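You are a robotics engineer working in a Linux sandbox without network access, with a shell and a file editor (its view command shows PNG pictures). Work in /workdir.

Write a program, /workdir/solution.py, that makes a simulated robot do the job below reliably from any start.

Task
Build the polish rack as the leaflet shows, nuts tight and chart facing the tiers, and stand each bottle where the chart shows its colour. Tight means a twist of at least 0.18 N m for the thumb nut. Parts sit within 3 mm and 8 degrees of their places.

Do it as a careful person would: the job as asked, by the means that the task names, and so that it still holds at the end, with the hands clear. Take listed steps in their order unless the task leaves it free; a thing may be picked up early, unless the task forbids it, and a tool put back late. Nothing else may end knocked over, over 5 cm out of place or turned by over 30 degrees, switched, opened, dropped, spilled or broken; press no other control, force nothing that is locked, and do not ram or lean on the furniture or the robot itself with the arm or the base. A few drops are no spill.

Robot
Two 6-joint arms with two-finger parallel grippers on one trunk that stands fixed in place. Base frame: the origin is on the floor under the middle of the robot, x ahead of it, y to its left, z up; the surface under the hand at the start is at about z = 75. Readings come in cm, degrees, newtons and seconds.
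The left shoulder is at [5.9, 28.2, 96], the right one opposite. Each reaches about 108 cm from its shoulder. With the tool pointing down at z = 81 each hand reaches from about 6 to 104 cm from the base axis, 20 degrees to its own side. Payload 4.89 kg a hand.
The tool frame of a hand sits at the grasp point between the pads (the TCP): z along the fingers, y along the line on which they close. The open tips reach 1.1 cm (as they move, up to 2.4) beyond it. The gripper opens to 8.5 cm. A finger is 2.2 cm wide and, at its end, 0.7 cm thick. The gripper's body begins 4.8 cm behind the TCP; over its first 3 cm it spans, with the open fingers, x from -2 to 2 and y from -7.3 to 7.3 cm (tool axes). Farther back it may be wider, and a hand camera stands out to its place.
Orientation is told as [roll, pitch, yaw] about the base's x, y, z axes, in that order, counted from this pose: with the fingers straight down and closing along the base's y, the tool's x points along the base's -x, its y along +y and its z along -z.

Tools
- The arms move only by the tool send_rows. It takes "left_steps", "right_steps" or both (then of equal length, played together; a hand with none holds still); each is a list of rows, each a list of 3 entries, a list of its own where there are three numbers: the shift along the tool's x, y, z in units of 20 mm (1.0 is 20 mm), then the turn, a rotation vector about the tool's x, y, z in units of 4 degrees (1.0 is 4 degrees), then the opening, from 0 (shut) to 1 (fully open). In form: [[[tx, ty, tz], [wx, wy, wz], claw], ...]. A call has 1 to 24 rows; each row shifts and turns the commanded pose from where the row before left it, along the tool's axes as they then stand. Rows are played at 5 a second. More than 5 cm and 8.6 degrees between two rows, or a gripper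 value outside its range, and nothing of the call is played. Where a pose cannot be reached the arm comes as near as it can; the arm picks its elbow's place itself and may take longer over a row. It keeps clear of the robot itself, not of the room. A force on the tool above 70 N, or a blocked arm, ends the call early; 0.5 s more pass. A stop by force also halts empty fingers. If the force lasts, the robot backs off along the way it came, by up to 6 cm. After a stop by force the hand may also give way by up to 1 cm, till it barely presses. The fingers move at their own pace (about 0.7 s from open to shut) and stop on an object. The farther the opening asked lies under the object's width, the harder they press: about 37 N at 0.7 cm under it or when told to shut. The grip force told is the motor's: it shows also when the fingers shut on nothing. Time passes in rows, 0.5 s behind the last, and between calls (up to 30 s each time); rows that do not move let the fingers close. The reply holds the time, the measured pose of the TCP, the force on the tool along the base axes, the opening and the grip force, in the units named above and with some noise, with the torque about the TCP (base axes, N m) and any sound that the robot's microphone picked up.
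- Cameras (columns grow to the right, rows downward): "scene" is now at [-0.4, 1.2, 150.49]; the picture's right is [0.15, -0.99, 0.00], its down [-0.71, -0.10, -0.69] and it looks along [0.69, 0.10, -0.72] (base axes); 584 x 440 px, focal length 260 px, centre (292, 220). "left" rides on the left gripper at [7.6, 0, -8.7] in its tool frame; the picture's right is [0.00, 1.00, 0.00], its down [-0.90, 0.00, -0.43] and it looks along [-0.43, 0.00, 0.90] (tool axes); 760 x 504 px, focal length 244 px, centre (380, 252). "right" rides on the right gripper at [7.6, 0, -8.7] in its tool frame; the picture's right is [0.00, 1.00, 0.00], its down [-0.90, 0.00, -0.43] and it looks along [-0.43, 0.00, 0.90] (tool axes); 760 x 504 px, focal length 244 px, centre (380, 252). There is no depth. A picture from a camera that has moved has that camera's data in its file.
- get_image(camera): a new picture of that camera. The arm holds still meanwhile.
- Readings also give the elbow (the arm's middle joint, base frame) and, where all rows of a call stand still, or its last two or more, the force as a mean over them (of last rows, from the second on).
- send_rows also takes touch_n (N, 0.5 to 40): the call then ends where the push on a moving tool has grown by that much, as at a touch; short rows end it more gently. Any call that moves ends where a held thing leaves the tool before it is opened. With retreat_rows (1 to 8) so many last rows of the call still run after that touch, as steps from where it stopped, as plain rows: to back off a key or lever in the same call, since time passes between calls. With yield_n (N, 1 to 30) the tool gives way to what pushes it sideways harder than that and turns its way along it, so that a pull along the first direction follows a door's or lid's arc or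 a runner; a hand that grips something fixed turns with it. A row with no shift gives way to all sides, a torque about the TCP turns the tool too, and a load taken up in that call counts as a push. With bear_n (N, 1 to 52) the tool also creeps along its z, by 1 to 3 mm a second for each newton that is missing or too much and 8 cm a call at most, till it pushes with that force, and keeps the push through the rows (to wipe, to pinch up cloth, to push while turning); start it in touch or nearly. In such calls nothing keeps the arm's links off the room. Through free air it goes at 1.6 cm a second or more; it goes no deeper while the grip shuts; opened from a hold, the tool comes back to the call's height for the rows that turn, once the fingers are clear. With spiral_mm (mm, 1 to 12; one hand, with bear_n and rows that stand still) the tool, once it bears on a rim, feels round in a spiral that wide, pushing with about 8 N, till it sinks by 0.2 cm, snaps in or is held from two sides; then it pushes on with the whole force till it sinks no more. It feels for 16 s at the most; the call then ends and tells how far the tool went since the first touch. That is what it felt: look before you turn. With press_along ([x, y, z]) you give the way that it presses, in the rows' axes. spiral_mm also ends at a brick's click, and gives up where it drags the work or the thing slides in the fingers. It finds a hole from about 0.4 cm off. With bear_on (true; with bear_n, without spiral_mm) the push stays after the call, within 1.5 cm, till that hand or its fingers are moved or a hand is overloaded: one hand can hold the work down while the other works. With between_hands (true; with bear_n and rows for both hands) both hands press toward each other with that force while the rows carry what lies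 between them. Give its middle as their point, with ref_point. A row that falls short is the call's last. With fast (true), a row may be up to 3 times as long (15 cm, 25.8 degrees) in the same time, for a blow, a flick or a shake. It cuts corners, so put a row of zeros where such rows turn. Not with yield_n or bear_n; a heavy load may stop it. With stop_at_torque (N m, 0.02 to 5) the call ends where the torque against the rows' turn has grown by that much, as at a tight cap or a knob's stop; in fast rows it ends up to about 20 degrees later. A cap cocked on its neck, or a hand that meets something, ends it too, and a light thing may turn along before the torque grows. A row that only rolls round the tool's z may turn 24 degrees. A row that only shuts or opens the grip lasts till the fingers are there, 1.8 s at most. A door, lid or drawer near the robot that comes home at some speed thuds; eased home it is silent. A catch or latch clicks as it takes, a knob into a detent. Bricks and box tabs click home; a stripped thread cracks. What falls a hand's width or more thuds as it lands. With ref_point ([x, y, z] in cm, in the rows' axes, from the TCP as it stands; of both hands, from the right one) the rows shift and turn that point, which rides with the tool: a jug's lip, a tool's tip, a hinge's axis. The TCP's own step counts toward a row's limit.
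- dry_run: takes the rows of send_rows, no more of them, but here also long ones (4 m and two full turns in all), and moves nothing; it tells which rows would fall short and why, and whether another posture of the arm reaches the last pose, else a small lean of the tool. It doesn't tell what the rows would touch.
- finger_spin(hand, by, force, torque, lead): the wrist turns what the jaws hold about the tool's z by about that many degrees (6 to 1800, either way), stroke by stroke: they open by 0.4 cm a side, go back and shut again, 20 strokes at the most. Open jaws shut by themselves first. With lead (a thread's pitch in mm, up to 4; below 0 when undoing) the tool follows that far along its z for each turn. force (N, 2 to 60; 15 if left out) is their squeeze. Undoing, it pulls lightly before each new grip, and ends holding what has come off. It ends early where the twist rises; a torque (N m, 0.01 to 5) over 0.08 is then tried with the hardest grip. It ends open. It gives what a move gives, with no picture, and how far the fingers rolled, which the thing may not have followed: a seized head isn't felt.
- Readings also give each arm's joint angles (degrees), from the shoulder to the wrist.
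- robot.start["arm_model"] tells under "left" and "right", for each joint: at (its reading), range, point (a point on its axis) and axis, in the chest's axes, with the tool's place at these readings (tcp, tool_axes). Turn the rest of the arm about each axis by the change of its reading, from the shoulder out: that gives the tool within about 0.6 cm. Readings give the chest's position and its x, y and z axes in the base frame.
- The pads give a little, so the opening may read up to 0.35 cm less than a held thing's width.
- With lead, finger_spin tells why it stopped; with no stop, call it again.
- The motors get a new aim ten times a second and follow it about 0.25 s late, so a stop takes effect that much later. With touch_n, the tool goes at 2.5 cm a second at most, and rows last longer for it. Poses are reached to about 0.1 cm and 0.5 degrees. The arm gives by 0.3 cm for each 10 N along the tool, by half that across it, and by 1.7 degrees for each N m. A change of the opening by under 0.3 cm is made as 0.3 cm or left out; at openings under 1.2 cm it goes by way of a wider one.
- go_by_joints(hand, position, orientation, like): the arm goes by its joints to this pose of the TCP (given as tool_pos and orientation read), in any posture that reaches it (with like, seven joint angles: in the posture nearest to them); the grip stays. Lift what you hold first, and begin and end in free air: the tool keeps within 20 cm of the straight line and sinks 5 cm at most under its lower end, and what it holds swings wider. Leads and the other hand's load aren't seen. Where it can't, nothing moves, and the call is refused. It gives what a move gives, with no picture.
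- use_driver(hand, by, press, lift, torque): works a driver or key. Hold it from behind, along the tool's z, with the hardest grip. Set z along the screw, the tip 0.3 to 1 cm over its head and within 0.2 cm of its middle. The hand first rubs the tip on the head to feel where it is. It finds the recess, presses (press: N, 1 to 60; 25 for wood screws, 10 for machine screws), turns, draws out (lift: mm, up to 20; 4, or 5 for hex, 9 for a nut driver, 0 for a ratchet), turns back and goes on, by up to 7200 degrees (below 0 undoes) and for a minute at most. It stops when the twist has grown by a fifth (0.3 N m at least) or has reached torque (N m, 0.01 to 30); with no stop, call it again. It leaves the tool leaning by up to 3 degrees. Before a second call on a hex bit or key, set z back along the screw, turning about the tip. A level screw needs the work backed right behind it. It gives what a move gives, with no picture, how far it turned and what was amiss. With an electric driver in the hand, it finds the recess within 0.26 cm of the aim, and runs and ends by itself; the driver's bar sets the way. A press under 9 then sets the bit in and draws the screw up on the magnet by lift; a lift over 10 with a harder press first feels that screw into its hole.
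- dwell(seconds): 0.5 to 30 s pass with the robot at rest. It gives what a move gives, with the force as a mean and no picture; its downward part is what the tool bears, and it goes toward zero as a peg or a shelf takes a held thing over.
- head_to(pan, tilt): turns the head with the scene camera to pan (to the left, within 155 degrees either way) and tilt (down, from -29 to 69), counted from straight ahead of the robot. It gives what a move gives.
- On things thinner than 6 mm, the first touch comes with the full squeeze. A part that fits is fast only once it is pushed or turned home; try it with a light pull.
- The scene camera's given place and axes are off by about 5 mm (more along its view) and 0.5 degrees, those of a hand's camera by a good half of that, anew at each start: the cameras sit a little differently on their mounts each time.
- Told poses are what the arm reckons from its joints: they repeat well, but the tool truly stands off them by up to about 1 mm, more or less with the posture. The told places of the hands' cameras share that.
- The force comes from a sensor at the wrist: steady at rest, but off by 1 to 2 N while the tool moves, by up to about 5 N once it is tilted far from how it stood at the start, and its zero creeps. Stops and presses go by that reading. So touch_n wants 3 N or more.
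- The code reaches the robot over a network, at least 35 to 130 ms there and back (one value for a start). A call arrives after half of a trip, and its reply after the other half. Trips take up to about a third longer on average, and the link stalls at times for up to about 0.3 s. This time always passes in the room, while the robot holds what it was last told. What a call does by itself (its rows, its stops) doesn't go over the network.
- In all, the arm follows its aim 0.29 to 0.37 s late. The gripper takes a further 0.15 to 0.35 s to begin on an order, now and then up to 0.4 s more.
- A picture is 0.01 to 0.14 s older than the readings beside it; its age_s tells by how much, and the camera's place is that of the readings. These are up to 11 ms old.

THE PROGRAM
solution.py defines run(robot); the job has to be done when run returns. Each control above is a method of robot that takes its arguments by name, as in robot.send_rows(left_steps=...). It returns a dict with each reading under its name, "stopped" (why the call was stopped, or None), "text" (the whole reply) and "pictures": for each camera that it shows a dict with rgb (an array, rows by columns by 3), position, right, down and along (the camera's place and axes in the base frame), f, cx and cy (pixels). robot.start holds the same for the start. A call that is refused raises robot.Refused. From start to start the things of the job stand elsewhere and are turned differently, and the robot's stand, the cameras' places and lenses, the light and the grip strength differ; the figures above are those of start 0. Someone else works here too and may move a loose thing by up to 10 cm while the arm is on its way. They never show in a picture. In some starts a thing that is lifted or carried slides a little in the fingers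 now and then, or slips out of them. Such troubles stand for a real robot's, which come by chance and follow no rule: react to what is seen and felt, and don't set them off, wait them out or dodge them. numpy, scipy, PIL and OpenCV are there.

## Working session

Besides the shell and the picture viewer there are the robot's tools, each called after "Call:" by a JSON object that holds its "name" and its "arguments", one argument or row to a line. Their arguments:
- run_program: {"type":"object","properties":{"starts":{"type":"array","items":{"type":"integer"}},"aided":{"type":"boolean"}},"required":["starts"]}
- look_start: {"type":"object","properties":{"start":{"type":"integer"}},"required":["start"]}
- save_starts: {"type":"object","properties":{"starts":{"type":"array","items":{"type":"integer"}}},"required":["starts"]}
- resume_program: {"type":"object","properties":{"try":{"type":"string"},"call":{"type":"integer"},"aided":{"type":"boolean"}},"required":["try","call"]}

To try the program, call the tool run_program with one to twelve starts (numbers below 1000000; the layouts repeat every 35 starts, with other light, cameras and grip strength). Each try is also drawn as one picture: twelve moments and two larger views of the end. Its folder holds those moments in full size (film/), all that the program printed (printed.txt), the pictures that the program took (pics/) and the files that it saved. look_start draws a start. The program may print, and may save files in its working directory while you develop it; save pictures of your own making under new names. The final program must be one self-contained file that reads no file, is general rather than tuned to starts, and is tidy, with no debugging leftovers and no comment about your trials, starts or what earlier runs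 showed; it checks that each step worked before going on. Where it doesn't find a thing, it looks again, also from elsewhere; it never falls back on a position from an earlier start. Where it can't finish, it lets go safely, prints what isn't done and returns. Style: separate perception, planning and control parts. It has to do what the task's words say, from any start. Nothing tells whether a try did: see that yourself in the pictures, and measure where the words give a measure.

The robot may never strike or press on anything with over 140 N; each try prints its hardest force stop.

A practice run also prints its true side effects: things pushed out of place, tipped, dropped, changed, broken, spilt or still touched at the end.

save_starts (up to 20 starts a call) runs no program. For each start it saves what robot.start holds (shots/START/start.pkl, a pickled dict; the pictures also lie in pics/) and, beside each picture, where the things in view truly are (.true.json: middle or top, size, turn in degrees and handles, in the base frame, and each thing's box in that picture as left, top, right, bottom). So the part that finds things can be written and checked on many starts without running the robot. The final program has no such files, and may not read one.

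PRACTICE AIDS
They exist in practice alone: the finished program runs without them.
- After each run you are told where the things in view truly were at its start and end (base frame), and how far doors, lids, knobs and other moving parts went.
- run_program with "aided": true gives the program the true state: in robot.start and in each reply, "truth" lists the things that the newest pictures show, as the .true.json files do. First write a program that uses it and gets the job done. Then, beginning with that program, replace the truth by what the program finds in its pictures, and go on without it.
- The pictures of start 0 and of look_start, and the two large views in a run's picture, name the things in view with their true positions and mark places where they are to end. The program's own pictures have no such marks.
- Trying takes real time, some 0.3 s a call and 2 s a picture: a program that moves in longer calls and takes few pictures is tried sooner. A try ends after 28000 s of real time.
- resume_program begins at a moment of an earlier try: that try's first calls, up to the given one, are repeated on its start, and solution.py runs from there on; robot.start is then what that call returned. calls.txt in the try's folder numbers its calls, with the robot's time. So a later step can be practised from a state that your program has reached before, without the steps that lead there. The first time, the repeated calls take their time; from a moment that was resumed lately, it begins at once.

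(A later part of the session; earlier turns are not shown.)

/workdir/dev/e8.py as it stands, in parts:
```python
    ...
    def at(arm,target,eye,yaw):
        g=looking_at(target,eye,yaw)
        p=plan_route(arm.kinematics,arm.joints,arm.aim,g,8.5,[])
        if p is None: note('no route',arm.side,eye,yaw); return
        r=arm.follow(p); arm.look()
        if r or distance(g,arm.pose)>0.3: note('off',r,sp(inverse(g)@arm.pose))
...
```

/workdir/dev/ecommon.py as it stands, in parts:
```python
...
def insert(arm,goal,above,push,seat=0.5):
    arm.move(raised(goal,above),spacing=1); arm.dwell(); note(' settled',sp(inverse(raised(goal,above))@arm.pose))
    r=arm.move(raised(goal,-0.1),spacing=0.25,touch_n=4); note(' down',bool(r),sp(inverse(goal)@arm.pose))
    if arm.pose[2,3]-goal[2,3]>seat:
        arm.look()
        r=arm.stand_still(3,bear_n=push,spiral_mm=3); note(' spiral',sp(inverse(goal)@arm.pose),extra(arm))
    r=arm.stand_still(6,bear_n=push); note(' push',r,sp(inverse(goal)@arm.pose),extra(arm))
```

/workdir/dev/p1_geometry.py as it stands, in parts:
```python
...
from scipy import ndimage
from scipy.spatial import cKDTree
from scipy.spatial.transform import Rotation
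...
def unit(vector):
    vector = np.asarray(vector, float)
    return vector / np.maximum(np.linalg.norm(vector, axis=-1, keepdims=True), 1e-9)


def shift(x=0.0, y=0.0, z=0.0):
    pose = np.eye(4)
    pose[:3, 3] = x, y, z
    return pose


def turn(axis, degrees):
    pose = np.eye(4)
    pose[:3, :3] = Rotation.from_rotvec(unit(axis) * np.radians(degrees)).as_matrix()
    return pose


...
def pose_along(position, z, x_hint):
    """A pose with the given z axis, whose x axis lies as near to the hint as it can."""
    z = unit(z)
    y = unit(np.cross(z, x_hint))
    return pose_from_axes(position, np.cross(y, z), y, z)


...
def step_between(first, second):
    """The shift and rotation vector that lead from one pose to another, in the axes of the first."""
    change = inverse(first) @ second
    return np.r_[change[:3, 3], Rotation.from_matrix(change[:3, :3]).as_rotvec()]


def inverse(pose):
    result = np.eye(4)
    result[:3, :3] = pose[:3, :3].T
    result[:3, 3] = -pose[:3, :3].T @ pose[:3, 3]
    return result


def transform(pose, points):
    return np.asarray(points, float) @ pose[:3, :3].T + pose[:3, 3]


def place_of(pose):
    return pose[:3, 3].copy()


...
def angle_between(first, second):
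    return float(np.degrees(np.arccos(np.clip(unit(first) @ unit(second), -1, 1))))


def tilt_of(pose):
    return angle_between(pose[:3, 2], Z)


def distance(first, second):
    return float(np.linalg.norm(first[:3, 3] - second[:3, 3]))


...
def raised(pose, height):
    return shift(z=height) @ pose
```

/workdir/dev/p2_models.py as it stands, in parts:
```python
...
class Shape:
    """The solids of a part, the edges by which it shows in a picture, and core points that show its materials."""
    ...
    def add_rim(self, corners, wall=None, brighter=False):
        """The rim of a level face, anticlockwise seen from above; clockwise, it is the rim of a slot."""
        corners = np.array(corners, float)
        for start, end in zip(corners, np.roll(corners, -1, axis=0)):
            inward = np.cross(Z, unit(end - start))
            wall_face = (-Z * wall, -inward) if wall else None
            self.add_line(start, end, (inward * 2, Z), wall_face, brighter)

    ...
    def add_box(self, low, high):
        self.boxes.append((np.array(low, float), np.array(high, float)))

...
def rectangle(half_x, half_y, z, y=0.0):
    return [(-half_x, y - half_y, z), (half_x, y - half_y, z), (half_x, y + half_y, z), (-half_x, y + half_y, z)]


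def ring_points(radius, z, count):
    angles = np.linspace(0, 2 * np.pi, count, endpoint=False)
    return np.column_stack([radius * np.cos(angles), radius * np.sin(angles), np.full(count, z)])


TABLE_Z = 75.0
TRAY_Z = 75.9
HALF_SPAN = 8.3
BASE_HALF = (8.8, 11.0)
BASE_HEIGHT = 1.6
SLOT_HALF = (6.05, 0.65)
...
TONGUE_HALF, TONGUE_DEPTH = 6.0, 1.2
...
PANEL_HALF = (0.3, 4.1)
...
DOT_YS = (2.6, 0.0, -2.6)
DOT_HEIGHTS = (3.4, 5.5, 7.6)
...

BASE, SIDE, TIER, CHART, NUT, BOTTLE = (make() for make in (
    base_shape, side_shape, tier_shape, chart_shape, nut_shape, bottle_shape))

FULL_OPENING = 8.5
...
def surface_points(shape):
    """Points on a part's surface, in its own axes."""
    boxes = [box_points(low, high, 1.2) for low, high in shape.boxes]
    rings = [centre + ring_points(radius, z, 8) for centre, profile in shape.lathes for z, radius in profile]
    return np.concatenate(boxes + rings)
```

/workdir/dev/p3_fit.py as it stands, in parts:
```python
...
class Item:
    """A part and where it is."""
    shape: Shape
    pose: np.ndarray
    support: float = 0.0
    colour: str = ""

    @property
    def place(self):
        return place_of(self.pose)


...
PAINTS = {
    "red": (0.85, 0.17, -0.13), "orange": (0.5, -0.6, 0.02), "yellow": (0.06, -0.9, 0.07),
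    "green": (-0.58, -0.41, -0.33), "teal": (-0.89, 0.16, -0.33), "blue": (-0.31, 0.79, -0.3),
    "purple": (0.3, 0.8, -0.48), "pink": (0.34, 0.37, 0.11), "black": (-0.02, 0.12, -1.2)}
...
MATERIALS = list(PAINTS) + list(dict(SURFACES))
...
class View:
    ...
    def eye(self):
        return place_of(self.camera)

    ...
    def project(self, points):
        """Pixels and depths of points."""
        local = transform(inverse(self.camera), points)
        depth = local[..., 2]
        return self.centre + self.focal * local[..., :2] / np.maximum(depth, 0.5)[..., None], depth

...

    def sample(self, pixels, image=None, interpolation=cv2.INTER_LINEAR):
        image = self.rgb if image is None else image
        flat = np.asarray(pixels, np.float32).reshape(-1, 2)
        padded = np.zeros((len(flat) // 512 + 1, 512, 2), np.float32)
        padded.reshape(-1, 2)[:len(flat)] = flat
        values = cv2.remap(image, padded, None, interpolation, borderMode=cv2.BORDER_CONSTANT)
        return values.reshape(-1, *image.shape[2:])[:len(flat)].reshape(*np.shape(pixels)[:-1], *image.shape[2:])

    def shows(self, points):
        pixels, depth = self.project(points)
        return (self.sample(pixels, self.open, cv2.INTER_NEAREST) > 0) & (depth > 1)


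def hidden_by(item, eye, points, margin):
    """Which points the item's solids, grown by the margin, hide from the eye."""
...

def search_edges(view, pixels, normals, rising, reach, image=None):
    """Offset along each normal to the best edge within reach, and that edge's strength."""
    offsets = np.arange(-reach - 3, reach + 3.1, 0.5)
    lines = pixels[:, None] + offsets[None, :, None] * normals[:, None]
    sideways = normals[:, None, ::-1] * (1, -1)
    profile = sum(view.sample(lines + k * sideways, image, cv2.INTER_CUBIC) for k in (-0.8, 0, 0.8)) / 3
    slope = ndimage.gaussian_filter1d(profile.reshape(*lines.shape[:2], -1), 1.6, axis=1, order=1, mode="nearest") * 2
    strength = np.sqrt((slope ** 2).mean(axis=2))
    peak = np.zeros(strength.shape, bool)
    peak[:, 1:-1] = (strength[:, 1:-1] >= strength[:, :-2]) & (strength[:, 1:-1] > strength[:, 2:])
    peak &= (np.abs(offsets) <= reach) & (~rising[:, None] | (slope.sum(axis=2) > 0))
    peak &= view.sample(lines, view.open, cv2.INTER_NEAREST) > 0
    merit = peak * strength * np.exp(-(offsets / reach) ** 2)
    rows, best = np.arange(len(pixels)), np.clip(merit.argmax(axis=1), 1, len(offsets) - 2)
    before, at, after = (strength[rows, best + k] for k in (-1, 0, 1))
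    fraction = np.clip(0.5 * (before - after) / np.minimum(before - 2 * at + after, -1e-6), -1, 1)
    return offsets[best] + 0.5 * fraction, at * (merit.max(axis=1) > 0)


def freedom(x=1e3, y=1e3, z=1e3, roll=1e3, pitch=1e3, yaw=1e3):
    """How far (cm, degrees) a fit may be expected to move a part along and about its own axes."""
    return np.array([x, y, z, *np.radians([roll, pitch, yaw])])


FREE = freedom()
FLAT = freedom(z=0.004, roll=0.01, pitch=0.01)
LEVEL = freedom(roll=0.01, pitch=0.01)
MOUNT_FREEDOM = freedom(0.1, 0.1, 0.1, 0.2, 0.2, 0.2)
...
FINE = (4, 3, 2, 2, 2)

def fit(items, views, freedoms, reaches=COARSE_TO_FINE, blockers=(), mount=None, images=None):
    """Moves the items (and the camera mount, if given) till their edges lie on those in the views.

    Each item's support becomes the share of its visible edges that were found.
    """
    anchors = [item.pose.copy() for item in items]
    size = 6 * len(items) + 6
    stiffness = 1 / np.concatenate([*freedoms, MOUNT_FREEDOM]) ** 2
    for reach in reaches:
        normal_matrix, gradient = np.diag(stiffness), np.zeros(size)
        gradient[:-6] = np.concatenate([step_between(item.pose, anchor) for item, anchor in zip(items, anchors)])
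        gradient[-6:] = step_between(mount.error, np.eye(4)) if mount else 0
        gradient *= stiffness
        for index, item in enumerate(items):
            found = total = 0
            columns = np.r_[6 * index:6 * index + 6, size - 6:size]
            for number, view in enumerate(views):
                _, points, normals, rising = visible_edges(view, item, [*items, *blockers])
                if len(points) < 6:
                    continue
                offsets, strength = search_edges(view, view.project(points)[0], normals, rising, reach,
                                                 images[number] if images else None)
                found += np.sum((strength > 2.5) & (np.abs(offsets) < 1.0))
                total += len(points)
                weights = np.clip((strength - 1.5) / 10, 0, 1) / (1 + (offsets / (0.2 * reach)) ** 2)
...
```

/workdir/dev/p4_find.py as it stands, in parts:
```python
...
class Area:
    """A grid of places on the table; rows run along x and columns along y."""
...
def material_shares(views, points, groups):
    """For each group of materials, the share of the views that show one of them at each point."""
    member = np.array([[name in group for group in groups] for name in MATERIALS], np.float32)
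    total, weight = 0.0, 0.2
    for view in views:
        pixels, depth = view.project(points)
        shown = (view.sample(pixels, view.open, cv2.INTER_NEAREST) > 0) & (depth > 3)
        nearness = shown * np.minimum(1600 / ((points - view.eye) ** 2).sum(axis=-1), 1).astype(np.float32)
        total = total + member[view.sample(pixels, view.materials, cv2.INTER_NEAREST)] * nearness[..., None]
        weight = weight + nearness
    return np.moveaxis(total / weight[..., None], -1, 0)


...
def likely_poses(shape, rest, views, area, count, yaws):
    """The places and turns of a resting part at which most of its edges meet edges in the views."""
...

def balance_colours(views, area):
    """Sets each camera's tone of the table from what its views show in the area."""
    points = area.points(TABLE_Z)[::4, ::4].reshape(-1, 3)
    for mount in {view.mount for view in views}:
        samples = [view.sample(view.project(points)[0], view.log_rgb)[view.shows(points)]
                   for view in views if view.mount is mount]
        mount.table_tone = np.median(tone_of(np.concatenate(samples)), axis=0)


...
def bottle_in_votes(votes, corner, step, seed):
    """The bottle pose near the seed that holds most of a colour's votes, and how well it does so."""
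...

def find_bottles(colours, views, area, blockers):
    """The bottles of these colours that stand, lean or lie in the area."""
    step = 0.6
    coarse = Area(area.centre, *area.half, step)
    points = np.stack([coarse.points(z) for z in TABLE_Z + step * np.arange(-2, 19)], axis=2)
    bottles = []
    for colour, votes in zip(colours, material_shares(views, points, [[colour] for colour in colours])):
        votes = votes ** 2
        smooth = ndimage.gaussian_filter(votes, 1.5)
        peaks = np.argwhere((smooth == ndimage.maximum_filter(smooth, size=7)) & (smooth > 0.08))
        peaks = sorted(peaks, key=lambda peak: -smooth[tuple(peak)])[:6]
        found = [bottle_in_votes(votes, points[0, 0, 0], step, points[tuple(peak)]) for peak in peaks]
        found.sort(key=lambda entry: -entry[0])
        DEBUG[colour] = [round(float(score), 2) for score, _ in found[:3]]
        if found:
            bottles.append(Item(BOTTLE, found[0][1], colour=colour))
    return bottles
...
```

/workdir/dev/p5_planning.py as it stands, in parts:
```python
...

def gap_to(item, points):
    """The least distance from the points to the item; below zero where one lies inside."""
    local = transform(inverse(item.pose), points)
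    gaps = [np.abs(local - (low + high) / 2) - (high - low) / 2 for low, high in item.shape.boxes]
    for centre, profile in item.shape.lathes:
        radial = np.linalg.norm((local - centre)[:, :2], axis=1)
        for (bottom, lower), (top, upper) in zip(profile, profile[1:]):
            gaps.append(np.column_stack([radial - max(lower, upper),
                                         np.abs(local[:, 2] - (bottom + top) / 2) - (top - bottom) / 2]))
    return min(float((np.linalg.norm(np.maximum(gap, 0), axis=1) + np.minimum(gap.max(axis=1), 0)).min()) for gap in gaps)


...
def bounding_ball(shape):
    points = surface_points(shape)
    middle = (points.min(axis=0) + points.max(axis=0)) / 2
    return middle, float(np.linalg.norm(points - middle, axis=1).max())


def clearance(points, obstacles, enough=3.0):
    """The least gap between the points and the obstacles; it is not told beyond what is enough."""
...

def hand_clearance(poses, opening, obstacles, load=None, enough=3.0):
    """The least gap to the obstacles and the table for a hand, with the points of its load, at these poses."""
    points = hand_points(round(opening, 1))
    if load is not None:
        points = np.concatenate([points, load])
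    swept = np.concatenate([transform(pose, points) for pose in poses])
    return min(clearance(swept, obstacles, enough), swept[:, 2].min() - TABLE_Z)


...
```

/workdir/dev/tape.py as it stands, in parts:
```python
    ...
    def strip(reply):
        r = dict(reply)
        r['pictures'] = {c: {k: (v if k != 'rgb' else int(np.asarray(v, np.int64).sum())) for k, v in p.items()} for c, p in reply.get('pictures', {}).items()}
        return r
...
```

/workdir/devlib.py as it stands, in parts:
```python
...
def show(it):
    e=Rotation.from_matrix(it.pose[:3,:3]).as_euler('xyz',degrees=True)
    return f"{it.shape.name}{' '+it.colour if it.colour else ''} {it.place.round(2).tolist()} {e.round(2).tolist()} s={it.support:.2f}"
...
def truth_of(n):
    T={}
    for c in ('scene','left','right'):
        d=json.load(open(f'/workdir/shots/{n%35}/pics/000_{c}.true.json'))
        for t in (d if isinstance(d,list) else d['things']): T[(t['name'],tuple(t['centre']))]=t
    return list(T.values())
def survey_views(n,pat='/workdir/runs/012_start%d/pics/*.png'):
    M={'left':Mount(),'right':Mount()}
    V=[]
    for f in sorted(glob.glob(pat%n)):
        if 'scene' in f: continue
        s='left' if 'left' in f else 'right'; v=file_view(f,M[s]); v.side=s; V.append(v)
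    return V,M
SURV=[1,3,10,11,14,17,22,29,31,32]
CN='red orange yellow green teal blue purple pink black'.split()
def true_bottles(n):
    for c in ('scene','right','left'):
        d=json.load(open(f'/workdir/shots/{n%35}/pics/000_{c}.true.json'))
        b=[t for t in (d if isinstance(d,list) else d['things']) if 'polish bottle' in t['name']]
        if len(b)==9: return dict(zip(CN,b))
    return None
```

View /workdir/tmp/a.png

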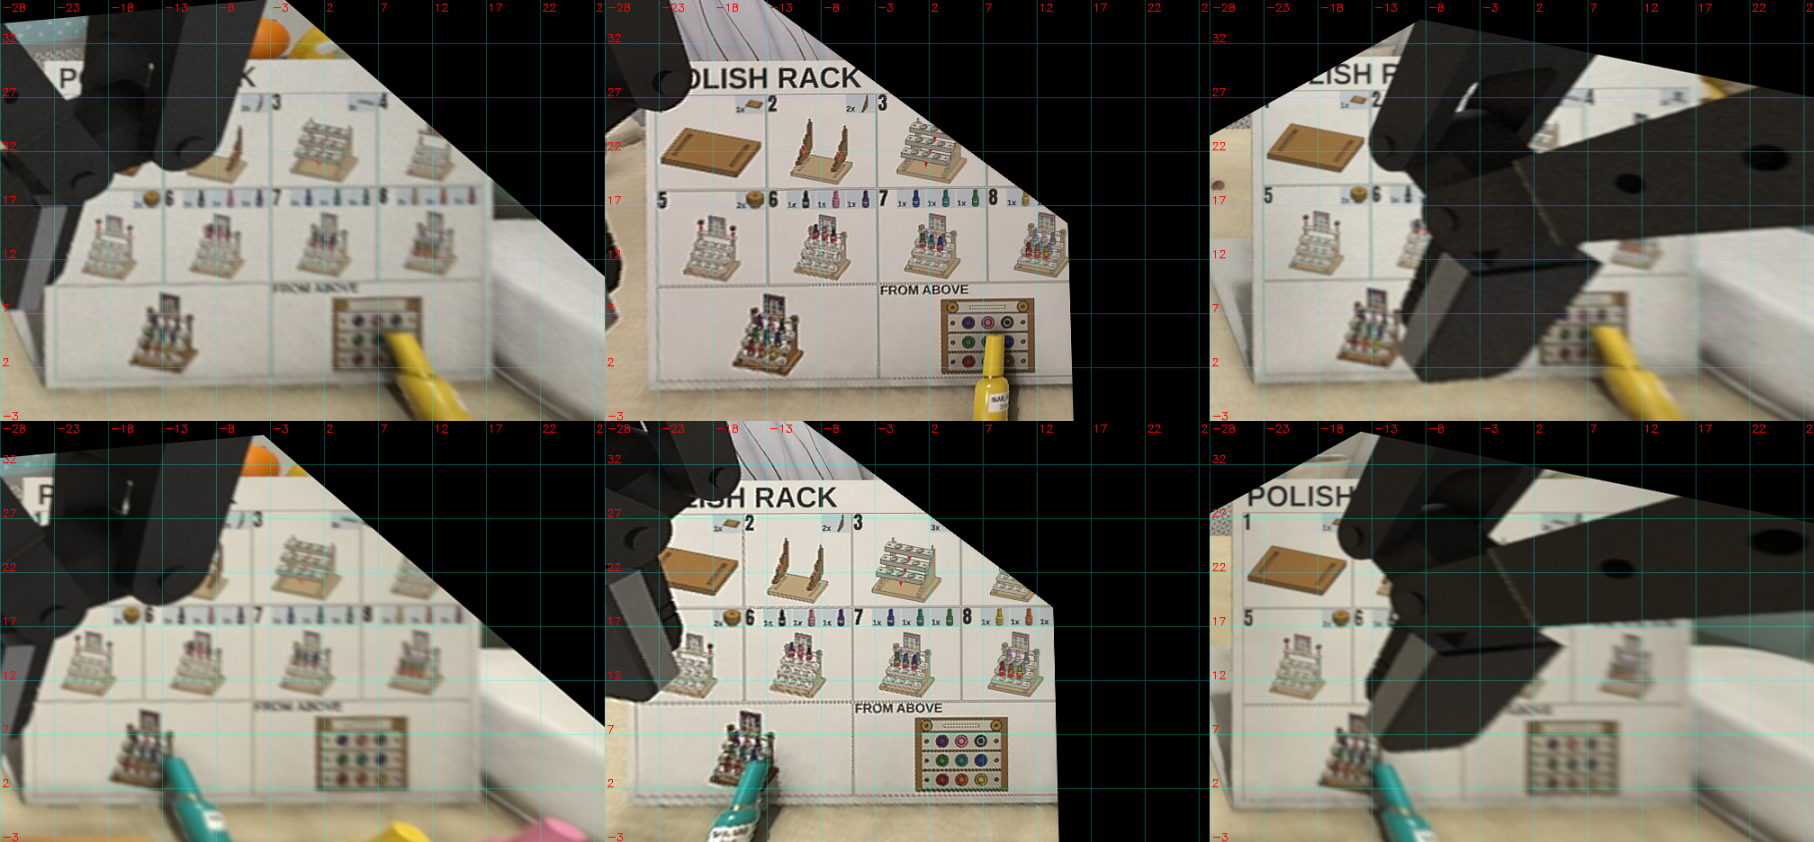

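```bash
cd /workdir
python3 - <<'EOF'
s=open('/workdir/dev/p2_models.py').read()
s=s.replace('''BASE, SIDE, TIER, CHART, NUT, BOTTLE = (make() for make in (
    base_shape, side_shape, tier_shape, chart_shape, nut_shape, bottle_shape))
''','''def tray_shape():
    """Its origin is the middle of the top face."""
    shape = Shape("tray", ("table", "wood", "white"), rectangle(8, 12, 0))
    shape.add_box((-TRAY_HALF[0], -TRAY_HALF[1], TABLE_Z - TRAY_Z), (*TRAY_HALF, 0))
    shape.add_rim(rectangle(*TRAY_HALF, 0))
    return shape


def leaflet_shape():
    """The leaflet on its stand, with a margin; its origin is the middle of its foot."""
    shape = Shape("leaflet")
    shape.add_box((0, -25, 0), (4, 25, 31))
    return shape


BASE, SIDE, TIER, CHART, NUT, BOTTLE, TRAY, LEAFLET = (make() for make in (
    base_shape, side_shape, tier_shape, chart_shape, nut_shape, bottle_shape, tray_shape, leaflet_shape))
''')
s=s.replace("TRAY_Z = 75.9\n","TRAY_Z = 75.9\nTRAY_HALF = (10.35, 14.9)\nHOLDER_Z = 77.5\n")
open('/workdir/dev/p2_models.py','w').write(s)

s=open('/workdir/dev/p3_fit.py').read()
s=s.replace('''    """A part and where it is."""
    shape: Shape
    pose: np.ndarray
    support: float = 0.0
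    colour: str = ""

    @property
    def place(self):
        return place_of(self.pose)
''','''    """A part and where it is; once it is built in, its seat is its pose in the base's axes."""
    shape: Shape
    pose: np.ndarray
    colour: str = ""
    support: float = 0.0
    seat: np.ndarray | None = None

    @property
    def place(self):
        return place_of(self.pose)

    @property
    def middle(self):
        return transform(self.pose, bounding_ball(self.shape)[0])

    @property
    def points(self):
        return transform(self.pose, surface_points(self.shape))

    @property
    def materials(self):
        return self.shape.materials or (self.colour,)

    def __str__(self):
        return f"{self.colour} {self.shape.name}".strip()
''')
s=s.replace('''    """How far (cm, degrees) a fit may be expected to move a part along and about its own axes."""
    return np.array([x, y, z, *np.radians([roll, pitch, yaw])])
''','''    """The stiffness that lets a fit move a part about so far (cm, degrees) along and about its own axes."""
    return np.diag(1 / np.array([x, y, z, *np.radians([roll, pitch, yaw])]) ** 2)


def freedom_about(frame, stiffness):
    """The same for a freedom that is meant along and about the axes of a frame, given in the part's axes."""
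    rotation = frame[:3, :3].T
    change = np.block([[rotation, rotation @ np.cross(place_of(frame), np.eye(3))], [np.zeros((3, 3)), rotation]])
    return change.T @ stiffness @ change
''')
s=s.replace("stiffness = 1 / np.concatenate([*freedoms, MOUNT_FREEDOM]) ** 2","stiffness = block_diag(*freedoms, MOUNT_FREEDOM)")
s=s.replace("normal_matrix, gradient = np.diag(stiffness), np.zeros(size)","normal_matrix, gradient = stiffness.copy(), np.zeros(size)")
s=s.replace("        gradient *= stiffness\n","        gradient = stiffness @ gradient\n")
s=s.replace(", blockers=(), mount=None, images=None):",", blockers=(), mount=None):")
s=s.replace("for number, view in enumerate(views):","for view in views:")
s=s.replace("""normals, rising, reach,
                                                 images[number] if images else None)""","normals, rising, reach)")
s=s.replace("def search_edges(view, pixels, normals, rising, reach, image=None):","def search_edges(view, pixels, normals, rising, reach):")
s=s.replace("view.sample(lines + k * sideways, image, cv2.INTER_CUBIC)","view.sample(lines + k * sideways, view.rgb, cv2.INTER_CUBIC)")
s=s.replace("""    def sample(self, pixels, image=None, interpolation=cv2.INTER_LINEAR):
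        image = self.rgb if image is None else image
""","""    @staticmethod
    def sample(pixels, image, interpolation=cv2.INTER_LINEAR):
""")
open('/workdir/dev/p3_fit.py','w').write(s)

s=open('/workdir/dev/p1_geometry.py').read()
s=s.replace("from scipy.spatial import","from scipy.linalg import block_diag\nfrom scipy.spatial import")
open('/workdir/dev/p1_geometry.py','w').write(s)

# move the gap helpers into the models part
s=open('/workdir/dev/p5_planning.py').read()
i=s.index('def gap_to'); j=s.index('def hand_clearance'); blk=s[i:j]; s=s[:i]+s[j:]
open('/workdir/dev/p5_planning.py','w').write(s)
s=open('/workdir/dev/p2_models.py').read()
s=s.rstrip('\n')+'\n\n\n'+blk
open('/workdir/dev/p2_models.py','w').write(s)

s=open('/workdir/dev/p4_find.py').read()
i=s.index('def find_bottles'); j=s.index('def balance_colours') if s.index('def balance_colours')>i else len(s)
s=s[:i]
s+='''def likely_bottles(colours, views, area):
    """For each colour, the bottle poses that fit its patches in the views best."""
    step = 0.6
    coarse = Area(area.centre, *area.half, step)
    points = np.stack([coarse.points(z) for z in TABLE_Z + step * np.arange(-2, 32)], axis=2)
    for shares in material_shares(views, points, [[colour] for colour in colours]):
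        votes = shares ** 2
        smooth = ndimage.gaussian_filter(votes, 1.5)
        peaks = np.argwhere((smooth == ndimage.maximum_filter(smooth, size=7)) & (smooth > 0.06))
        peaks = sorted(peaks, key=lambda peak: -smooth[tuple(peak)])[:10]
        found = [bottle_in_votes(votes, points[0, 0, 0], step, points[tuple(peak)]) for peak in peaks]
        yield sorted(found, key=lambda entry: -entry[0])[:5]


def nearest_views(item, views, count=5):
    core = transform(item.pose, item.shape.core)
    showing = [view for view in views if view.shows(core).mean() > 0.6]
    return sorted(showing, key=lambda view: np.linalg.norm(view.eye - item.middle))[:count]


def material_match(item, views, blockers):
    """The share of the item's core that shows its material; None where too little of it is in view."""
    core = transform(item.pose, item.shape.core)
    wanted = [MATERIALS.index(name) for name in item.materials]
    matches = []
    for view in views:
        seen = view.shows(core)
        for other in blockers:
            if other is not item and other.shape is not TRAY:
                seen &= ~hidden_by(other, view.eye, core, 0.0)
        matches.extend(np.isin(view.sample(view.project(core[seen])[0], view.materials, cv2.INTER_NEAREST), wanted))
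    return float(np.mean(matches)) if len(matches) >= len(core) / 2 else None


def lowest_z(item):
    return item.points[:, 2].min()


def stands_level(item):
    return tilt_of(item.pose) < 0.5


def refine(item, views, blockers):
    """Fits a roughly placed item; it is taken to lie flat on a surface unless the views say otherwise."""
    views = nearest_views(item, views)
    free = Item(item.shape, item.pose)
    for stiffness in (FREE,) if item.shape is BOTTLE else (freedom_about(upright_frame(item), FLAT), FREE):
        fit([free], views, [stiffness], (5, 4, 3, 3, 2, 2), blockers)
    item.pose, item.support = free.pose, free.support
    axes = [(angle_between(sign * free.pose[:3, column], Z), sign * free.pose[:3, column])
            for column in range(3) for sign in (1, -1)]
    lean, up = min(axes, key=lambda entry: entry[0])
    if lean > (14 if item.shape is NUT else 8) or (item.shape is BOTTLE and tilt_of(free.pose) > 8):
        return
    level = Item(item.shape, shift(*free.middle) @ turn(np.cross(up, Z), lean) @ shift(*-free.middle) @ free.pose)
    foot = lowest_z(level)
    surface = min(SURFACE_ZS, key=lambda z: abs(z - foot))
    snapped = abs(surface - foot) < 0.45
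    level.pose = raised(level.pose, (surface - foot) * snapped)
    fit([level], views, [freedom_about(upright_frame(level), FLAT if snapped else LEVEL)], FINE, blockers)
    if level.support > free.support - 0.1:
        item.pose, item.support = level.pose, level.support


def upright_frame(item):
    """The frame, in the item's axes, that has the directions of the base frame."""
    return inverse(item.pose) @ shift(*item.middle)


def credit(item, views, known):
    """How sure it is, from 0 to 1, that the item is where it has been fitted."""
    solid = [other for other in known if other.shape not in (TRAY, LEAFLET)]
    core = transform(item.pose, item.shape.core)
    if lowest_z(item) < TABLE_Z - 0.7 or (item.shape is not TRAY and clearance(core, solid) < 0):
        return 0.0
    if lowest_z(item) > TRAY_Z + 1.2 and clearance(item.points, known) > 0.8:
        return 0.0
    return item.support * (material_match(item, nearest_views(item, views), known) or 0.0)


SURFACE_ZS = (TABLE_Z, TRAY_Z, TABLE_Z + BASE_HEIGHT, HOLDER_Z - TONGUE_DEPTH)
HALF_TURN, FULL_TURN = np.arange(0, 180, 3), np.arange(0, 360, 4)
RESTS = {
    BASE: [(shift(z=TABLE_Z + BASE_HEIGHT), HALF_TURN)],
    TRAY: [(shift(z=TRAY_Z), np.arange(0, 180, 2))],
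    SIDE: [(shift(z=HOLDER_Z), FULL_TURN)],
    TIER: [(shift(z=z), HALF_TURN) for z in (TRAY_Z, TABLE_Z)],
    CHART: [(shift(z=z), HALF_TURN) for z in (TRAY_Z, TABLE_Z)],
    NUT: [(shift(z=z), [0]) for z in (TRAY_Z, TABLE_Z)],
}
LEAST_CREDIT = 0.25


def find_parts(shape, count, views, area, known):
    """Up to so many parts of a shape in the area, other than the known ones."""
    candidates = []
    for rest, yaws in RESTS[shape]:
        for _, pose in likely_poses(shape, rest, views, area, count + 4, yaws):
            item = Item(shape, pose)
            refine(item, views, known)
            if shape is CHART:
                face_print(item, views, known)
            candidates.append(item)
    found = []
    while candidates and len(found) < count:
        credits = [credit(item, views, [*known, *found]) for item in candidates]
        DEBUG.setdefault(shape.name, []).append(round(max(credits), 2))
        if max(credits) < LEAST_CREDIT:
            break
        found.append(candidates.pop(int(np.argmax(credits))))
    DEBUG[shape.name].append(-round(max([0, *(credit(item, views, [*known, *found]) for item in candidates)]), 2))
    return found


def find_bottles(colours, views, area, known):
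    """The bottles of these colours that stand, lean or lie in the area."""
    rivals = [[Item(BOTTLE, pose, colour) for _, pose in poses]
              for colour, poses in zip(colours, likely_bottles(colours, views, area))]
    found = []
    for candidates in filter(None, rivals):
        others = [*known, *(rival[0] for rival in rivals if rival and rival is not candidates)]
        for item in candidates:
            refine(item, views, others)
        credits = [credit(item, views, others) for item in candidates]
        DEBUG[candidates[0].colour] = sorted(np.round(credits, 2).tolist())[::-1][:2]
        candidates.insert(0, candidates[int(np.argmax(credits))])
        if max(credits) >= LEAST_CREDIT:
            found.append(candidates[0])
    return found
DEBUG = {}


def dot_votes(chart, views, blockers):
    """For each dot of the chart (rows from the bottom, columns from the left), how many pixels show each paint."""
    votes = np.zeros((len(DOT_HEIGHTS), len(DOT_YS), len(MATERIALS)))
    for view in views:
        if (unit(view.eye - chart.middle) @ chart.pose[:3, 0]) > -0.3:
            continue
        for (row, z), (column, y) in itertools.product(enumerate(DOT_HEIGHTS), enumerate(DOT_YS)):
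            points = transform(chart.pose, (-PANEL_HALF[0], y, z) + ring_points(0.35, 0, 8)[:, ::-1])
            seen = view.shows(points)
            for other in blockers:
                if other is not chart:
                    seen &= ~hidden_by(other, view.eye, points, 0.2)
            np.add.at(votes[row, column], view.sample(view.project(points[seen])[0], view.materials, cv2.INTER_NEAREST), 1)
    return votes[..., :len(PAINTS)]


def face_print(chart, views, blockers):
    """Turns the chart's pose round if its print shows on the other face."""
    turned = Item(CHART, chart.pose @ turn(Z, 180))
    if dot_votes(turned, views, blockers).sum() > dot_votes(chart, views, blockers).sum():
        chart.pose = turned.pose
        refine(chart, views, blockers)


def read_chart(chart, views, blockers):
    """The chart's colours in rows from the bottom and columns from the left; None unless all are plain to see."""
    votes = dot_votes(chart, views, blockers).reshape(len(PAINTS), -1)
    dots, paints = linear_sum_assignment(votes, maximize=True)
    if (votes[dots, paints] < np.maximum(6, 0.5 * votes.sum(axis=1))).any():
        return None
    return np.array(list(PAINTS))[paints].reshape(len(DOT_HEIGHTS), -1).tolist()


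def textured_points(views):
    """Places of picture features that are found in two views."""
    sift = cv2.SIFT_create(3000, contrastThreshold=0.02)
    features = [(view, *sift.detectAndCompute(view.rgb.mean(axis=2).astype(np.uint8), view.open)) for view in views]
    points = [np.zeros((0, 3))]
    for (first, spots, looks), (second, other_spots, other_looks) in itertools.combinations(features, 2):
        if min(len(spots), len(other_spots)) < 2:
            continue
        pairs = [best for best, next_best in cv2.BFMatcher().knnMatch(looks, other_looks, k=2)
                 if best.distance < 0.85 * next_best.distance]
        rays = first.rays(np.reshape([spots[pair.queryIdx].pt for pair in pairs], (-1, 2)))
        other_rays = second.rays(np.reshape([other_spots[pair.trainIdx].pt for pair in pairs], (-1, 2)))
        normals, baseline = np.cross(rays, other_rays), second.eye - first.eye
        spread = (normals ** 2).sum(axis=1) + 1e-9
        ranges = (np.cross(baseline, other_rays) * normals).sum(axis=1) / spread
        meet = (np.abs(unit(normals) @ baseline) < 0.4) & (spread > 0.03) & (ranges > 5) & (ranges < 70)
        points.append(first.eye + ranges[meet, None] * rays[meet])
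    return np.concatenate(points)


def find_leaflet(views):
    """The leaflet as the leaning plane that holds most picture features; None if there is no such plane."""
    points = textured_points(views)
    points = points[(points[:, 2] > TABLE_Z + 2) & (points[:, 2] < TABLE_Z + 35)]
    if len(points) < 40:
        return None
    groups = []
    for yaw, lean in itertools.product(range(-60, 61, 3), range(15, 46, 3)):
        depths = points @ (turn(Z, yaw) @ turn(Y, lean))[:3, 0]
        near = np.abs(depths[:, None] - depths[None, ::5]) < 0.6
        groups.append(near[:, near.sum(axis=0).argmax()])
    points = points[max(groups, key=np.sum)]
    if len(points) < 40:
        return None
    middle = points.mean(axis=0)
    normal = np.linalg.svd(points - middle, full_matrices=False)[2][2]
    pose = pose_along(middle, Z - normal * normal[2], normal * np.sign(normal[0]))
    across = np.percentile(transform(inverse(pose), points)[:, 1], (3, 97)).mean()
    return Item(LEAFLET, pose @ shift(0, across, (TABLE_Z - middle[2]) / pose[2, 2]))


def calibrate(views, parts):
    """Finds how each camera sits on its mount, from views of parts that lie flat."""
    for mount in dict.fromkeys(view.mount for view in views):
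        own = [view for view in views if view.mount is mount]
        marks = [Item(part.shape, part.pose) for part in parts if stands_level(part) and part.shape is not SIDE
                 and sum(np.linalg.norm(view.eye - part.middle) < 42 for view in nearest_views(part, own)) >= 2]
        others = [part for part in parts if all(distance(part.pose, mark.pose) > 0.01 for mark in marks)]
        if marks:
            fit(marks, own, [FLAT] * len(marks), (5, 4, 3, 3, 2, 2, 2), others, mount)
'''
open('/workdir/dev/p4_find.py','w').write(s)
s=open('/workdir/dev/p1_geometry.py').read()
s=s.replace("from scipy.spatial import","from scipy.optimize import linear_sum_assignment\nfrom scipy.spatial import")
open('/workdir/dev/p1_geometry.py','w').write(s)
EOF
grep -n "def balance_colours" dev/p4_find.py
cat > tmp/t6.py <<'EOF'
exec(open('/workdir/devlib.py').read())
names={BASE:'slotted rack base',TIER:'bottle tier',SIDE:'stepped side',CHART:'colour chart'}
for n in [int(a) for a in sys.argv[1:]] or SURV:
    DEBUG.clear(); t0=time.time()
    V,M=survey_views(n); T=truth_of(n); balance_colours(V,Area((62,6),14,45))
    A=Area((62,6),30,56); K=[]
    for shape,k in [(BASE,1),(TIER,3),(CHART,1),(NUT,2)]: K+=find_parts(shape,k,V,A,K)
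    calibrate(V,K)
    for i in K: refine(i,V,[k for k in K if k is not i])
    K+=find_parts(SIDE,2,V,A,K)
    K+=find_bottles(CN,V,A,K); TB=true_bottles(n)
    tr=find_parts(TRAY,2,V,A,K); lf=find_leaflet([v for v in V if v.side=='right'])
    print(n,f'{time.time()-t0:.0f}s',len(K),DEBUG)
    o=[]
    for i in K:
        if i.shape is BOTTLE: t=TB[i.colour]
        elif i.shape is NUT: o.append(f'nut z{i.place[2]:.2f}'); continue
        else: t=min([t for t in T if t['name']==names[i.shape]],key=lambda t:np.linalg.norm(i.middle-t['centre']))
        e=np.linalg.norm(i.middle-t['centre']); dt=tilt_of(i.pose)-t['tilt']
        if e>0.2 or abs(dt)>2 or t['tilt']>3: o.append(f"{i} e={e:.2f} tilt {tilt_of(i.pose):.0f}/{t['tilt']}")
    ch=[i for i in K if i.shape is CHART][0]
    print('   ',o,[(step_between(np.eye(4),m.error)*[1,1,1,57,57,57]).round(2).tolist() for m in M.values()])
    print('   ',read_chart(ch,V,K)==[CN[:3],CN[3:6],CN[6:]],[show(t) for t in tr],lf and (lf.place-ch.place).round(1),flush=True)
EOF
python3 tmp/t6.py
```

```text
113:def balance_colours(views, area):
1 40s 17 {'base': [np.float64(0.55), np.float64(-0.24)], 'tier': [np.float64(0.75), np.float64(0.71), np.float64(0.69), np.float64(-0.64)], 'chart': [np.float64(0.64), np.float64(-0.39)], 'nut': [np.float64(0.64), np.float64(0.4), np.float64(-0.35)], 'side': [np.float64(0.71), np.float64(0.71), 0], 'red': [0.8], 'orange': [0.85], 'yellow': [0.78, 0.0], 'green': [0.77, 0.0], 'teal': [0.83, 0.0], 'blue': [0.69, 0.37], 'purple': [0.84], 'pink': [0.83, 0.0], 'black': [0.0, 0.0], 'tray': [np.float64(0.85), np.float64(0.82), np.float64(-0.62)]}
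    ['tier e=0.14 tilt 25/25', 'nut z75.90', 'nut z75.90', 'side e=0.25 tilt 0/0', 'side e=0.21 tilt 0/0', 'yellow bottle e=0.18 tilt 57/55', 'blue bottle e=0.21 tilt 93/92', 'purple bottle e=0.21 tilt 77/75'] [[-0.2, 0.14, 0.17, 0.09, -0.16, 0.27], [-0.25, -0.01, -0.01, -0.05, -0.02, -0.26]]
    True ['tray [61.49, -23.6, 75.9] [0.0, 0.0, 179.84] s=0.85', 'tray [63.0, 33.68, 75.9] [-0.0, -0.0, 2.39] s=0.82'] [14.5 15.6 -0.9]
3 38s 18 {'base': [np.float64(0.66), 0], 'tier': [np.float64(0.94), np.float64(0.93), np.float64(0.64), np.float64(-0.19)], 'chart': [np.float64(0.68), np.float64(-0.34)], 'nut': [np.float64(0.64), np.float64(0.61), np.float64(-0.4)], 'side': [np.float64(0.76), np.float64(0.73), np.float64(-0.28)], 'red': [0.64, 0.0], 'orange': [0.56], 'yellow': [0.74, 0.0], 'green': [0.85, 0.0], 'teal': [0.82, 0.0], 'blue': [0.77, 0.0], 'purple': [0.82, 0.0], 'pink': [0.85, 0.08], 'black': [0.74, 0.0], 'tray': [np.float64(0.61), np.float64(0.52), np.float64(-0.46)]}
    ['nut z75.90', 'nut z75.90', 'red bottle e=0.69 tilt 0/0', 'orange bottle e=0.16 tilt 78/76', 'green bottle e=0.11 tilt 2/0', 'purple bottle e=0.10 tilt 92/92'] [[0.16, -0.13, 0.15, 0.02, -0.21, -0.2], [0.21, -0.06, -0.16, 0.1, 0.14, -0.07]]
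    True ['tray [54.85, 28.69, 75.9] [-0.0, -0.0, 1.54] s=0.61', 'tray [54.36, 3.29, 75.9] [-0.0, 0.0, 90.23] s=0.52'] [13.8 17.9 -0.9]
10 38s 17 {'base': [np.float64(0.58), 0], 'tier': [np.float64(0.61), np.float64(0.61), np.float64(0.47), np.float64(-0.3)], 'chart': [np.float64(0.46), np.float64(-0.39)], 'nut': [np.float64(0.59), np.float64(0.39), np.float64(-0.29)], 'side': [np.float64(0.74), np.float64(0.73), np.float64(-0.28)], 'red': [0.79], 'orange': [0.84], 'yellow': [0.77, 0.0], 'green': [0.86, 0.0], 'teal': [0.76, 0.0], 'blue': [0.76, 0.0], 'purple': [0.79], 'pink': [0.82], 'black': [0.0, 0.0], 'tray': [np.float64(0.81), np.float64(0.48), 0]}
    ['nut z75.90', 'nut z75.90', 'purple bottle e=0.22 tilt 46/46'] [[-0.07, 0.36, 0.11, 0.08, -0.02, 0.21], [0.09, 0.09, -0.42, 0.45, -0.23, -0.28]]
    True ['tray [65.29, 38.38, 76.09] [-0.02, 1.56, 178.68] s=0.81', 'tray [59.61, 6.54, 75.9] [-0.0, -0.0, -0.15] s=0.56'] [13.5 14.  -0.9]
11 35s 17 {'base': [np.float64(0.53), np.float64(-0.29)], 'tier': [np.float64(0.61), np.float64(0.57), np.float64(0.42), np.float64(-0.34)], 'chart': [np.float64(0.58), np.float64(-0.51)], 'nut': [np.float64(0.6), np.float64(0.56), np.float64(-0.53)], 'side': [np.float64(0.77), np.float64(0.73), np.float64(-0.29)], 'red': [0.48], 'orange': [0.43, 0.0], 'yellow': [0.59, 0.0], 'green': [0.66, 0.0], 'teal': [0.47], 'blue': [0.54, 0.0], 'purple': [0.56, 0.55], 'pink': [0.59, 0.0], 'black': [0.0, 0.0], 'tray': [np.float64(0.61), np.float64(0.46), np.float64(-0.45)]}
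    ['tier e=0.29 tilt 1/0', 'chart e=0.90 tilt 0/0', 'nut z75.90', 'nut z75.20', 'red bottle e=0.42 tilt 9/0', 'orange bottle e=0.50 tilt 98/90', 'yellow bottle e=0.23 tilt 0/0', 'green bottle e=0.28 tilt 0/0', 'blue bottle e=0.32 tilt 92/91', 'purple bottle e=0.44 tilt 89/90', 'pink bottle e=0.23 tilt 0/0'] [[-0.22, 0.23, 0.42, -0.08, -0.02, -0.02], [0.06, -0.03, 0.37, -0.01, 0.07, -0.09]]
    True ['tray [62.99, 29.47, 75.9] [0.0, -0.0, 177.32] s=0.61', 'tray [63.69, 4.18, 75.9] [-0.0, -0.0, 4.55] s=0.46'] [13.2 16.  -0. ]
14 37s 17 {'base': [np.float64(0.6), 0], 'tier': [np.float64(0.63), np.float64(0.57), np.float64(0.53), np.float64(-0.2)], 'chart': [np.float64(0.56), np.float64(-0.32)], 'nut': [np.float64(0.61), np.float64(0.59), np.float64(-0.31)], 'side': [np.float64(0.69), np.float64(0.72), np.float64(-0.25)], 'red': [0.66], 'orange': [0.66], 'yellow': [0.52, 0.0], 'green': [0.71, 0.0], 'teal': [0.7, 0.0], 'blue': [0.64, 0.0], 'purple': [0.66], 'pink': [0.69, 0.0], 'black': [0.0, 0.0], 'tray': [np.float64(0.61), np.float64(0.39), np.float64(-0.39)]}
    ['base e=0.31 tilt 1/0', 'tier e=0.21 tilt 0/0', 'tier e=0.29 tilt 1/0', 'tier e=0.42 tilt 0/0', 'chart e=0.45 tilt 0/0', 'nut z75.90', 'nut z75.90', 'side e=0.38 tilt 0/0', 'side e=0.37 tilt 0/0', 'red bottle e=0.39 tilt 0/0', 'orange bottle e=0.42 tilt 0/0', 'yellow bottle e=0.32 tilt 49/46', 'green bottle e=0.39 tilt 0/0', 'teal bottle e=0.40 tilt 0/0', 'blue bottle e=0.40 tilt 0/0', 'purple bottle e=0.51 tilt 0/0', 'pink bottle e=0.40 tilt 0/0'] [[-0.09, 0.41, 0.37, -0.01, 0.03, 0.13], [0.22, 0.15, 0.1, -0.14, -0.0, 0.21]]
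    True ['tray [57.93, 38.14, 76.8] [0.0, -0.0, 3.62] s=0.61', 'tray [59.07, 8.65, 75.9] [0.0, 0.0, 93.04] s=0.39'] [13.6 14.1 -1.3]
17 42s 17 {'base': [np.float64(0.64), np.float64(-0.26)], 'tier': [np.float64(0.6), np.float64(0.59), np.float64(0.49), np.float64(-0.17)], 'chart': [np.float64(0.75), np.float64(-0.36)], 'nut': [np.float64(0.47), np.float64(0.7), np.float64(-0.39)], 'side': [np.float64(0.66), np.float64(0.65), np.float64(-0.23)], 'red': [0.69, 0.0], 'orange': [0.5, 0.46], 'yellow': [0.77, 0.0], 'green': [0.77, 0.0], 'teal': [0.62], 'blue': [0.8], 'purple': [0.74], 'pink': [0.71, 0.0], 'black': [0.0, 0.0], 'tray': [np.float64(0.62), np.float64(0.51), np.float64(-0.41)]}
    ['base e=0.64 tilt 0/0', 'tier e=0.65 tilt 0/0', 'tier e=0.65 tilt 0/0', 'tier e=0.66 tilt 0/0', 'chart e=0.45 tilt 0/0', 'nut z75.90', 'nut z76.21', 'side e=0.67 tilt 0/0', 'side e=0.61 tilt 0/0', 'red bottle e=0.39 tilt 0/0', 'orange bottle e=0.33 tilt 57/78', 'yellow bottle e=0.40 tilt 0/0', 'green bottle e=0.39 tilt 0/0', 'teal bottle e=0.41 tilt 0/0', 'blue bottle e=0.39 tilt 0/0', 'purple bottle e=0.39 tilt 0/0', 'pink bottle e=0.40 tilt 0/0'] [[0.11, -0.0, 0.03, 0.04, -0.35, 0.25], [0.35, -0.04, 0.22, 0.22, -0.34, -0.24]]
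    True ['tray [57.0, 23.77, 75.9] [0.0, 0.0, 2.18] s=0.62', 'tray [57.11, 19.81, 75.9] [0.0, 0.0, 2.06] s=0.51'] [13.2 15.  -1.3]
22 40s 17 {'base': [np.float64(0.61), np.float64(-0.27)], 'tier': [np.float64(0.77), np.float64(0.65), np.float64(0.64), np.float64(-0.23)], 'chart': [np.float64(0.63), np.float64(-0.54)], 'nut': [np.float64(0.52), np.float64(0.44), np.float64(-0.35)], 'side': [np.float64(0.75), np.float64(0.71), 0], 'red': [0.67], 'orange': [0.54, 0.53], 'yellow': [0.56, 0.0], 'green': [0.65, 0.18], 'teal': [0.6, 0.0], 'blue': [0.58, 0.08], 'purple': [0.63, 0.0], 'pink': [0.72, 0.0], 'black': [0.0, 0.0], 'tray': [np.float64(0.64), np.float64(0.49), np.float64(-0.47)]}
    ['base e=0.21 tilt 0/0', 'chart e=0.85 tilt 0/0', 'nut z75.20', 'nut z75.20', 'red bottle e=0.92 tilt 0/0', 'orange bottle e=0.69 tilt 92/92', 'yellow bottle e=0.96 tilt 0/0', 'green bottle e=0.92 tilt 0/0', 'teal bottle e=0.21 tilt 0/0', 'blue bottle e=0.23 tilt 0/0', 'purple bottle e=0.73 tilt 89/90', 'pink bottle e=0.93 tilt 0/0'] [[-0.1, -0.04, 0.38, -0.02, 0.06, -0.02], [0.09, 0.07, 0.44, 0.25, -0.02, 0.07]]
    True ['tray [65.91, -17.82, 75.9] [0.0, -0.0, 4.09] s=0.64', 'tray [68.37, 28.58, 75.9] [-0.0, 0.0, 172.87] s=0.49'] [14.6 13.4 -0. ]
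29 42s 18 {'base': [np.float64(0.61), 0], 'tier': [np.float64(0.68), np.float64(0.62), np.float64(0.59), np.float64(-0.31)], 'chart': [np.float64(0.49), np.float64(-0.3)], 'nut': [np.float64(0.5), np.float64(0.45), np.float64(-0.3)], 'side': [np.float64(0.74), np.float64(0.65), np.float64(-0.34)], 'red': [0.71, 0.0], 'orange': [0.88, 0.0], 'yellow': [0.73], 'green': [0.75, 0.0], 'teal': [0.88, 0.0], 'blue': [0.83, 0.0], 'purple': [0.84, 0.0], 'pink': [0.76, 0.0], 'black': [0.69, 0.0], 'tray': [np.float64(0.62), np.float64(0.57), np.float64(-0.56)]}
    ['base e=0.33 tilt 0/0', 'nut z75.90', 'nut z75.90', 'side e=0.21 tilt 0/0', 'orange bottle e=0.13 tilt 93/92', 'yellow bottle e=0.14 tilt 49/48', 'green bottle e=0.41 tilt 0/0', 'teal bottle e=0.15 tilt 48/48'] [[0.53, 0.29, 0.17, 0.15, -0.48, -0.37], [0.19, 0.11, 0.18, 0.23, 0.47, -0.09]]
    True ['tray [51.03, 34.59, 75.9] [0.0, 0.0, -0.31] s=0.62', 'tray [49.53, 1.96, 75.9] [-0.0, 0.0, 90.0] s=0.57'] [13.5 14.6 -0.9]
31 41s 16 {'base': [np.float64(0.63), 0], 'tier': [np.float64(0.83), np.float64(0.76), np.float64(0.72), np.float64(-0.19)], 'chart': [np.float64(0.54), np.float64(-0.29)], 'nut': [np.float64(0.61), np.float64(0.46), np.float64(-0.34)], 'side': [np.float64(0.76), np.float64(0.74), np.float64(-0.3)], 'red': [0.5, 0.0], 'orange': [0.52], 'yellow': [0.0, 0.0], 'green': [0.52, 0.0], 'teal': [0.58, 0.0], 'blue': [0.6, 0.0], 'purple': [0.33], 'pink': [0.64, 0.0], 'black': [0.0, 0.0], 'tray': [np.float64(0.62), np.float64(0.48), np.float64(-0.47)]}
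    ['base e=0.31 tilt 1/0', 'tier e=0.40 tilt 0/0', 'tier e=0.40 tilt 0/0', 'tier e=0.42 tilt 0/0', 'chart e=0.45 tilt 0/0', 'nut z75.90', 'nut z75.60', 'side e=0.35 tilt 0/0', 'side e=0.36 tilt 0/0', 'red bottle e=0.60 tilt 0/0', 'orange bottle e=0.39 tilt 0/0', 'green bottle e=0.53 tilt 0/0', 'teal bottle e=0.39 tilt 46/42', 'blue bottle e=0.83 tilt 0/0', 'purple bottle e=0.51 tilt 94/92', 'pink bottle e=0.38 tilt 0/0'] [[-0.34, 0.13, 0.07, 0.32, 0.21, 0.25], [-0.17, 0.06, -0.08, 0.03, 0.23, -0.19]]
    True ['tray [58.99, 30.13, 75.9] [0.0, -0.0, 173.52] s=0.62', 'tray [61.68, -27.6, 75.9] [-0.0, -0.0, -0.05] s=0.57'] [13.4 15.4 -0.9]
32 39s 17 {'base': [np.float64(0.65), 0], 'tier': [np.float64(0.74), np.float64(0.69), np.float64(0.62), 0], 'chart': [np.float64(0.77), np.float64(-0.41)], 'nut': [np.float64(0.74), np.float64(0.62), np.float64(-0.27)], 'side': [np.float64(0.76), np.float64(0.76), np.float64(-0.18)], 'red': [0.84], 'orange': [0.88], 'yellow': [0.78, 0.0], 'green': [0.8, 0.0], 'teal': [0.73, 0.73], 'blue': [0.84, 0.0], 'purple': [0.78], 'pink': [0.86, 0.0], 'black': [0.0, 0.0], 'tray': [np.float64(0.6), np.float64(0.48), np.float64(-0.33)]}
    ['nut z75.90', 'nut z75.90', 'teal bottle e=0.08 tilt 61/60'] [[0.15, -0.16, 0.11, -0.1, 0.11, -0.05], [0.15, -0.06, -0.1, -0.21, 0.04, -0.04]]
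    True ['tray [64.82, 28.94, 75.9] [0.0, -0.0, 5.94] s=0.60', 'tray [65.08, 26.17, 75.9] [0.0, -0.0, 5.75] s=0.48'] [15.  13.4 -0.9]
```

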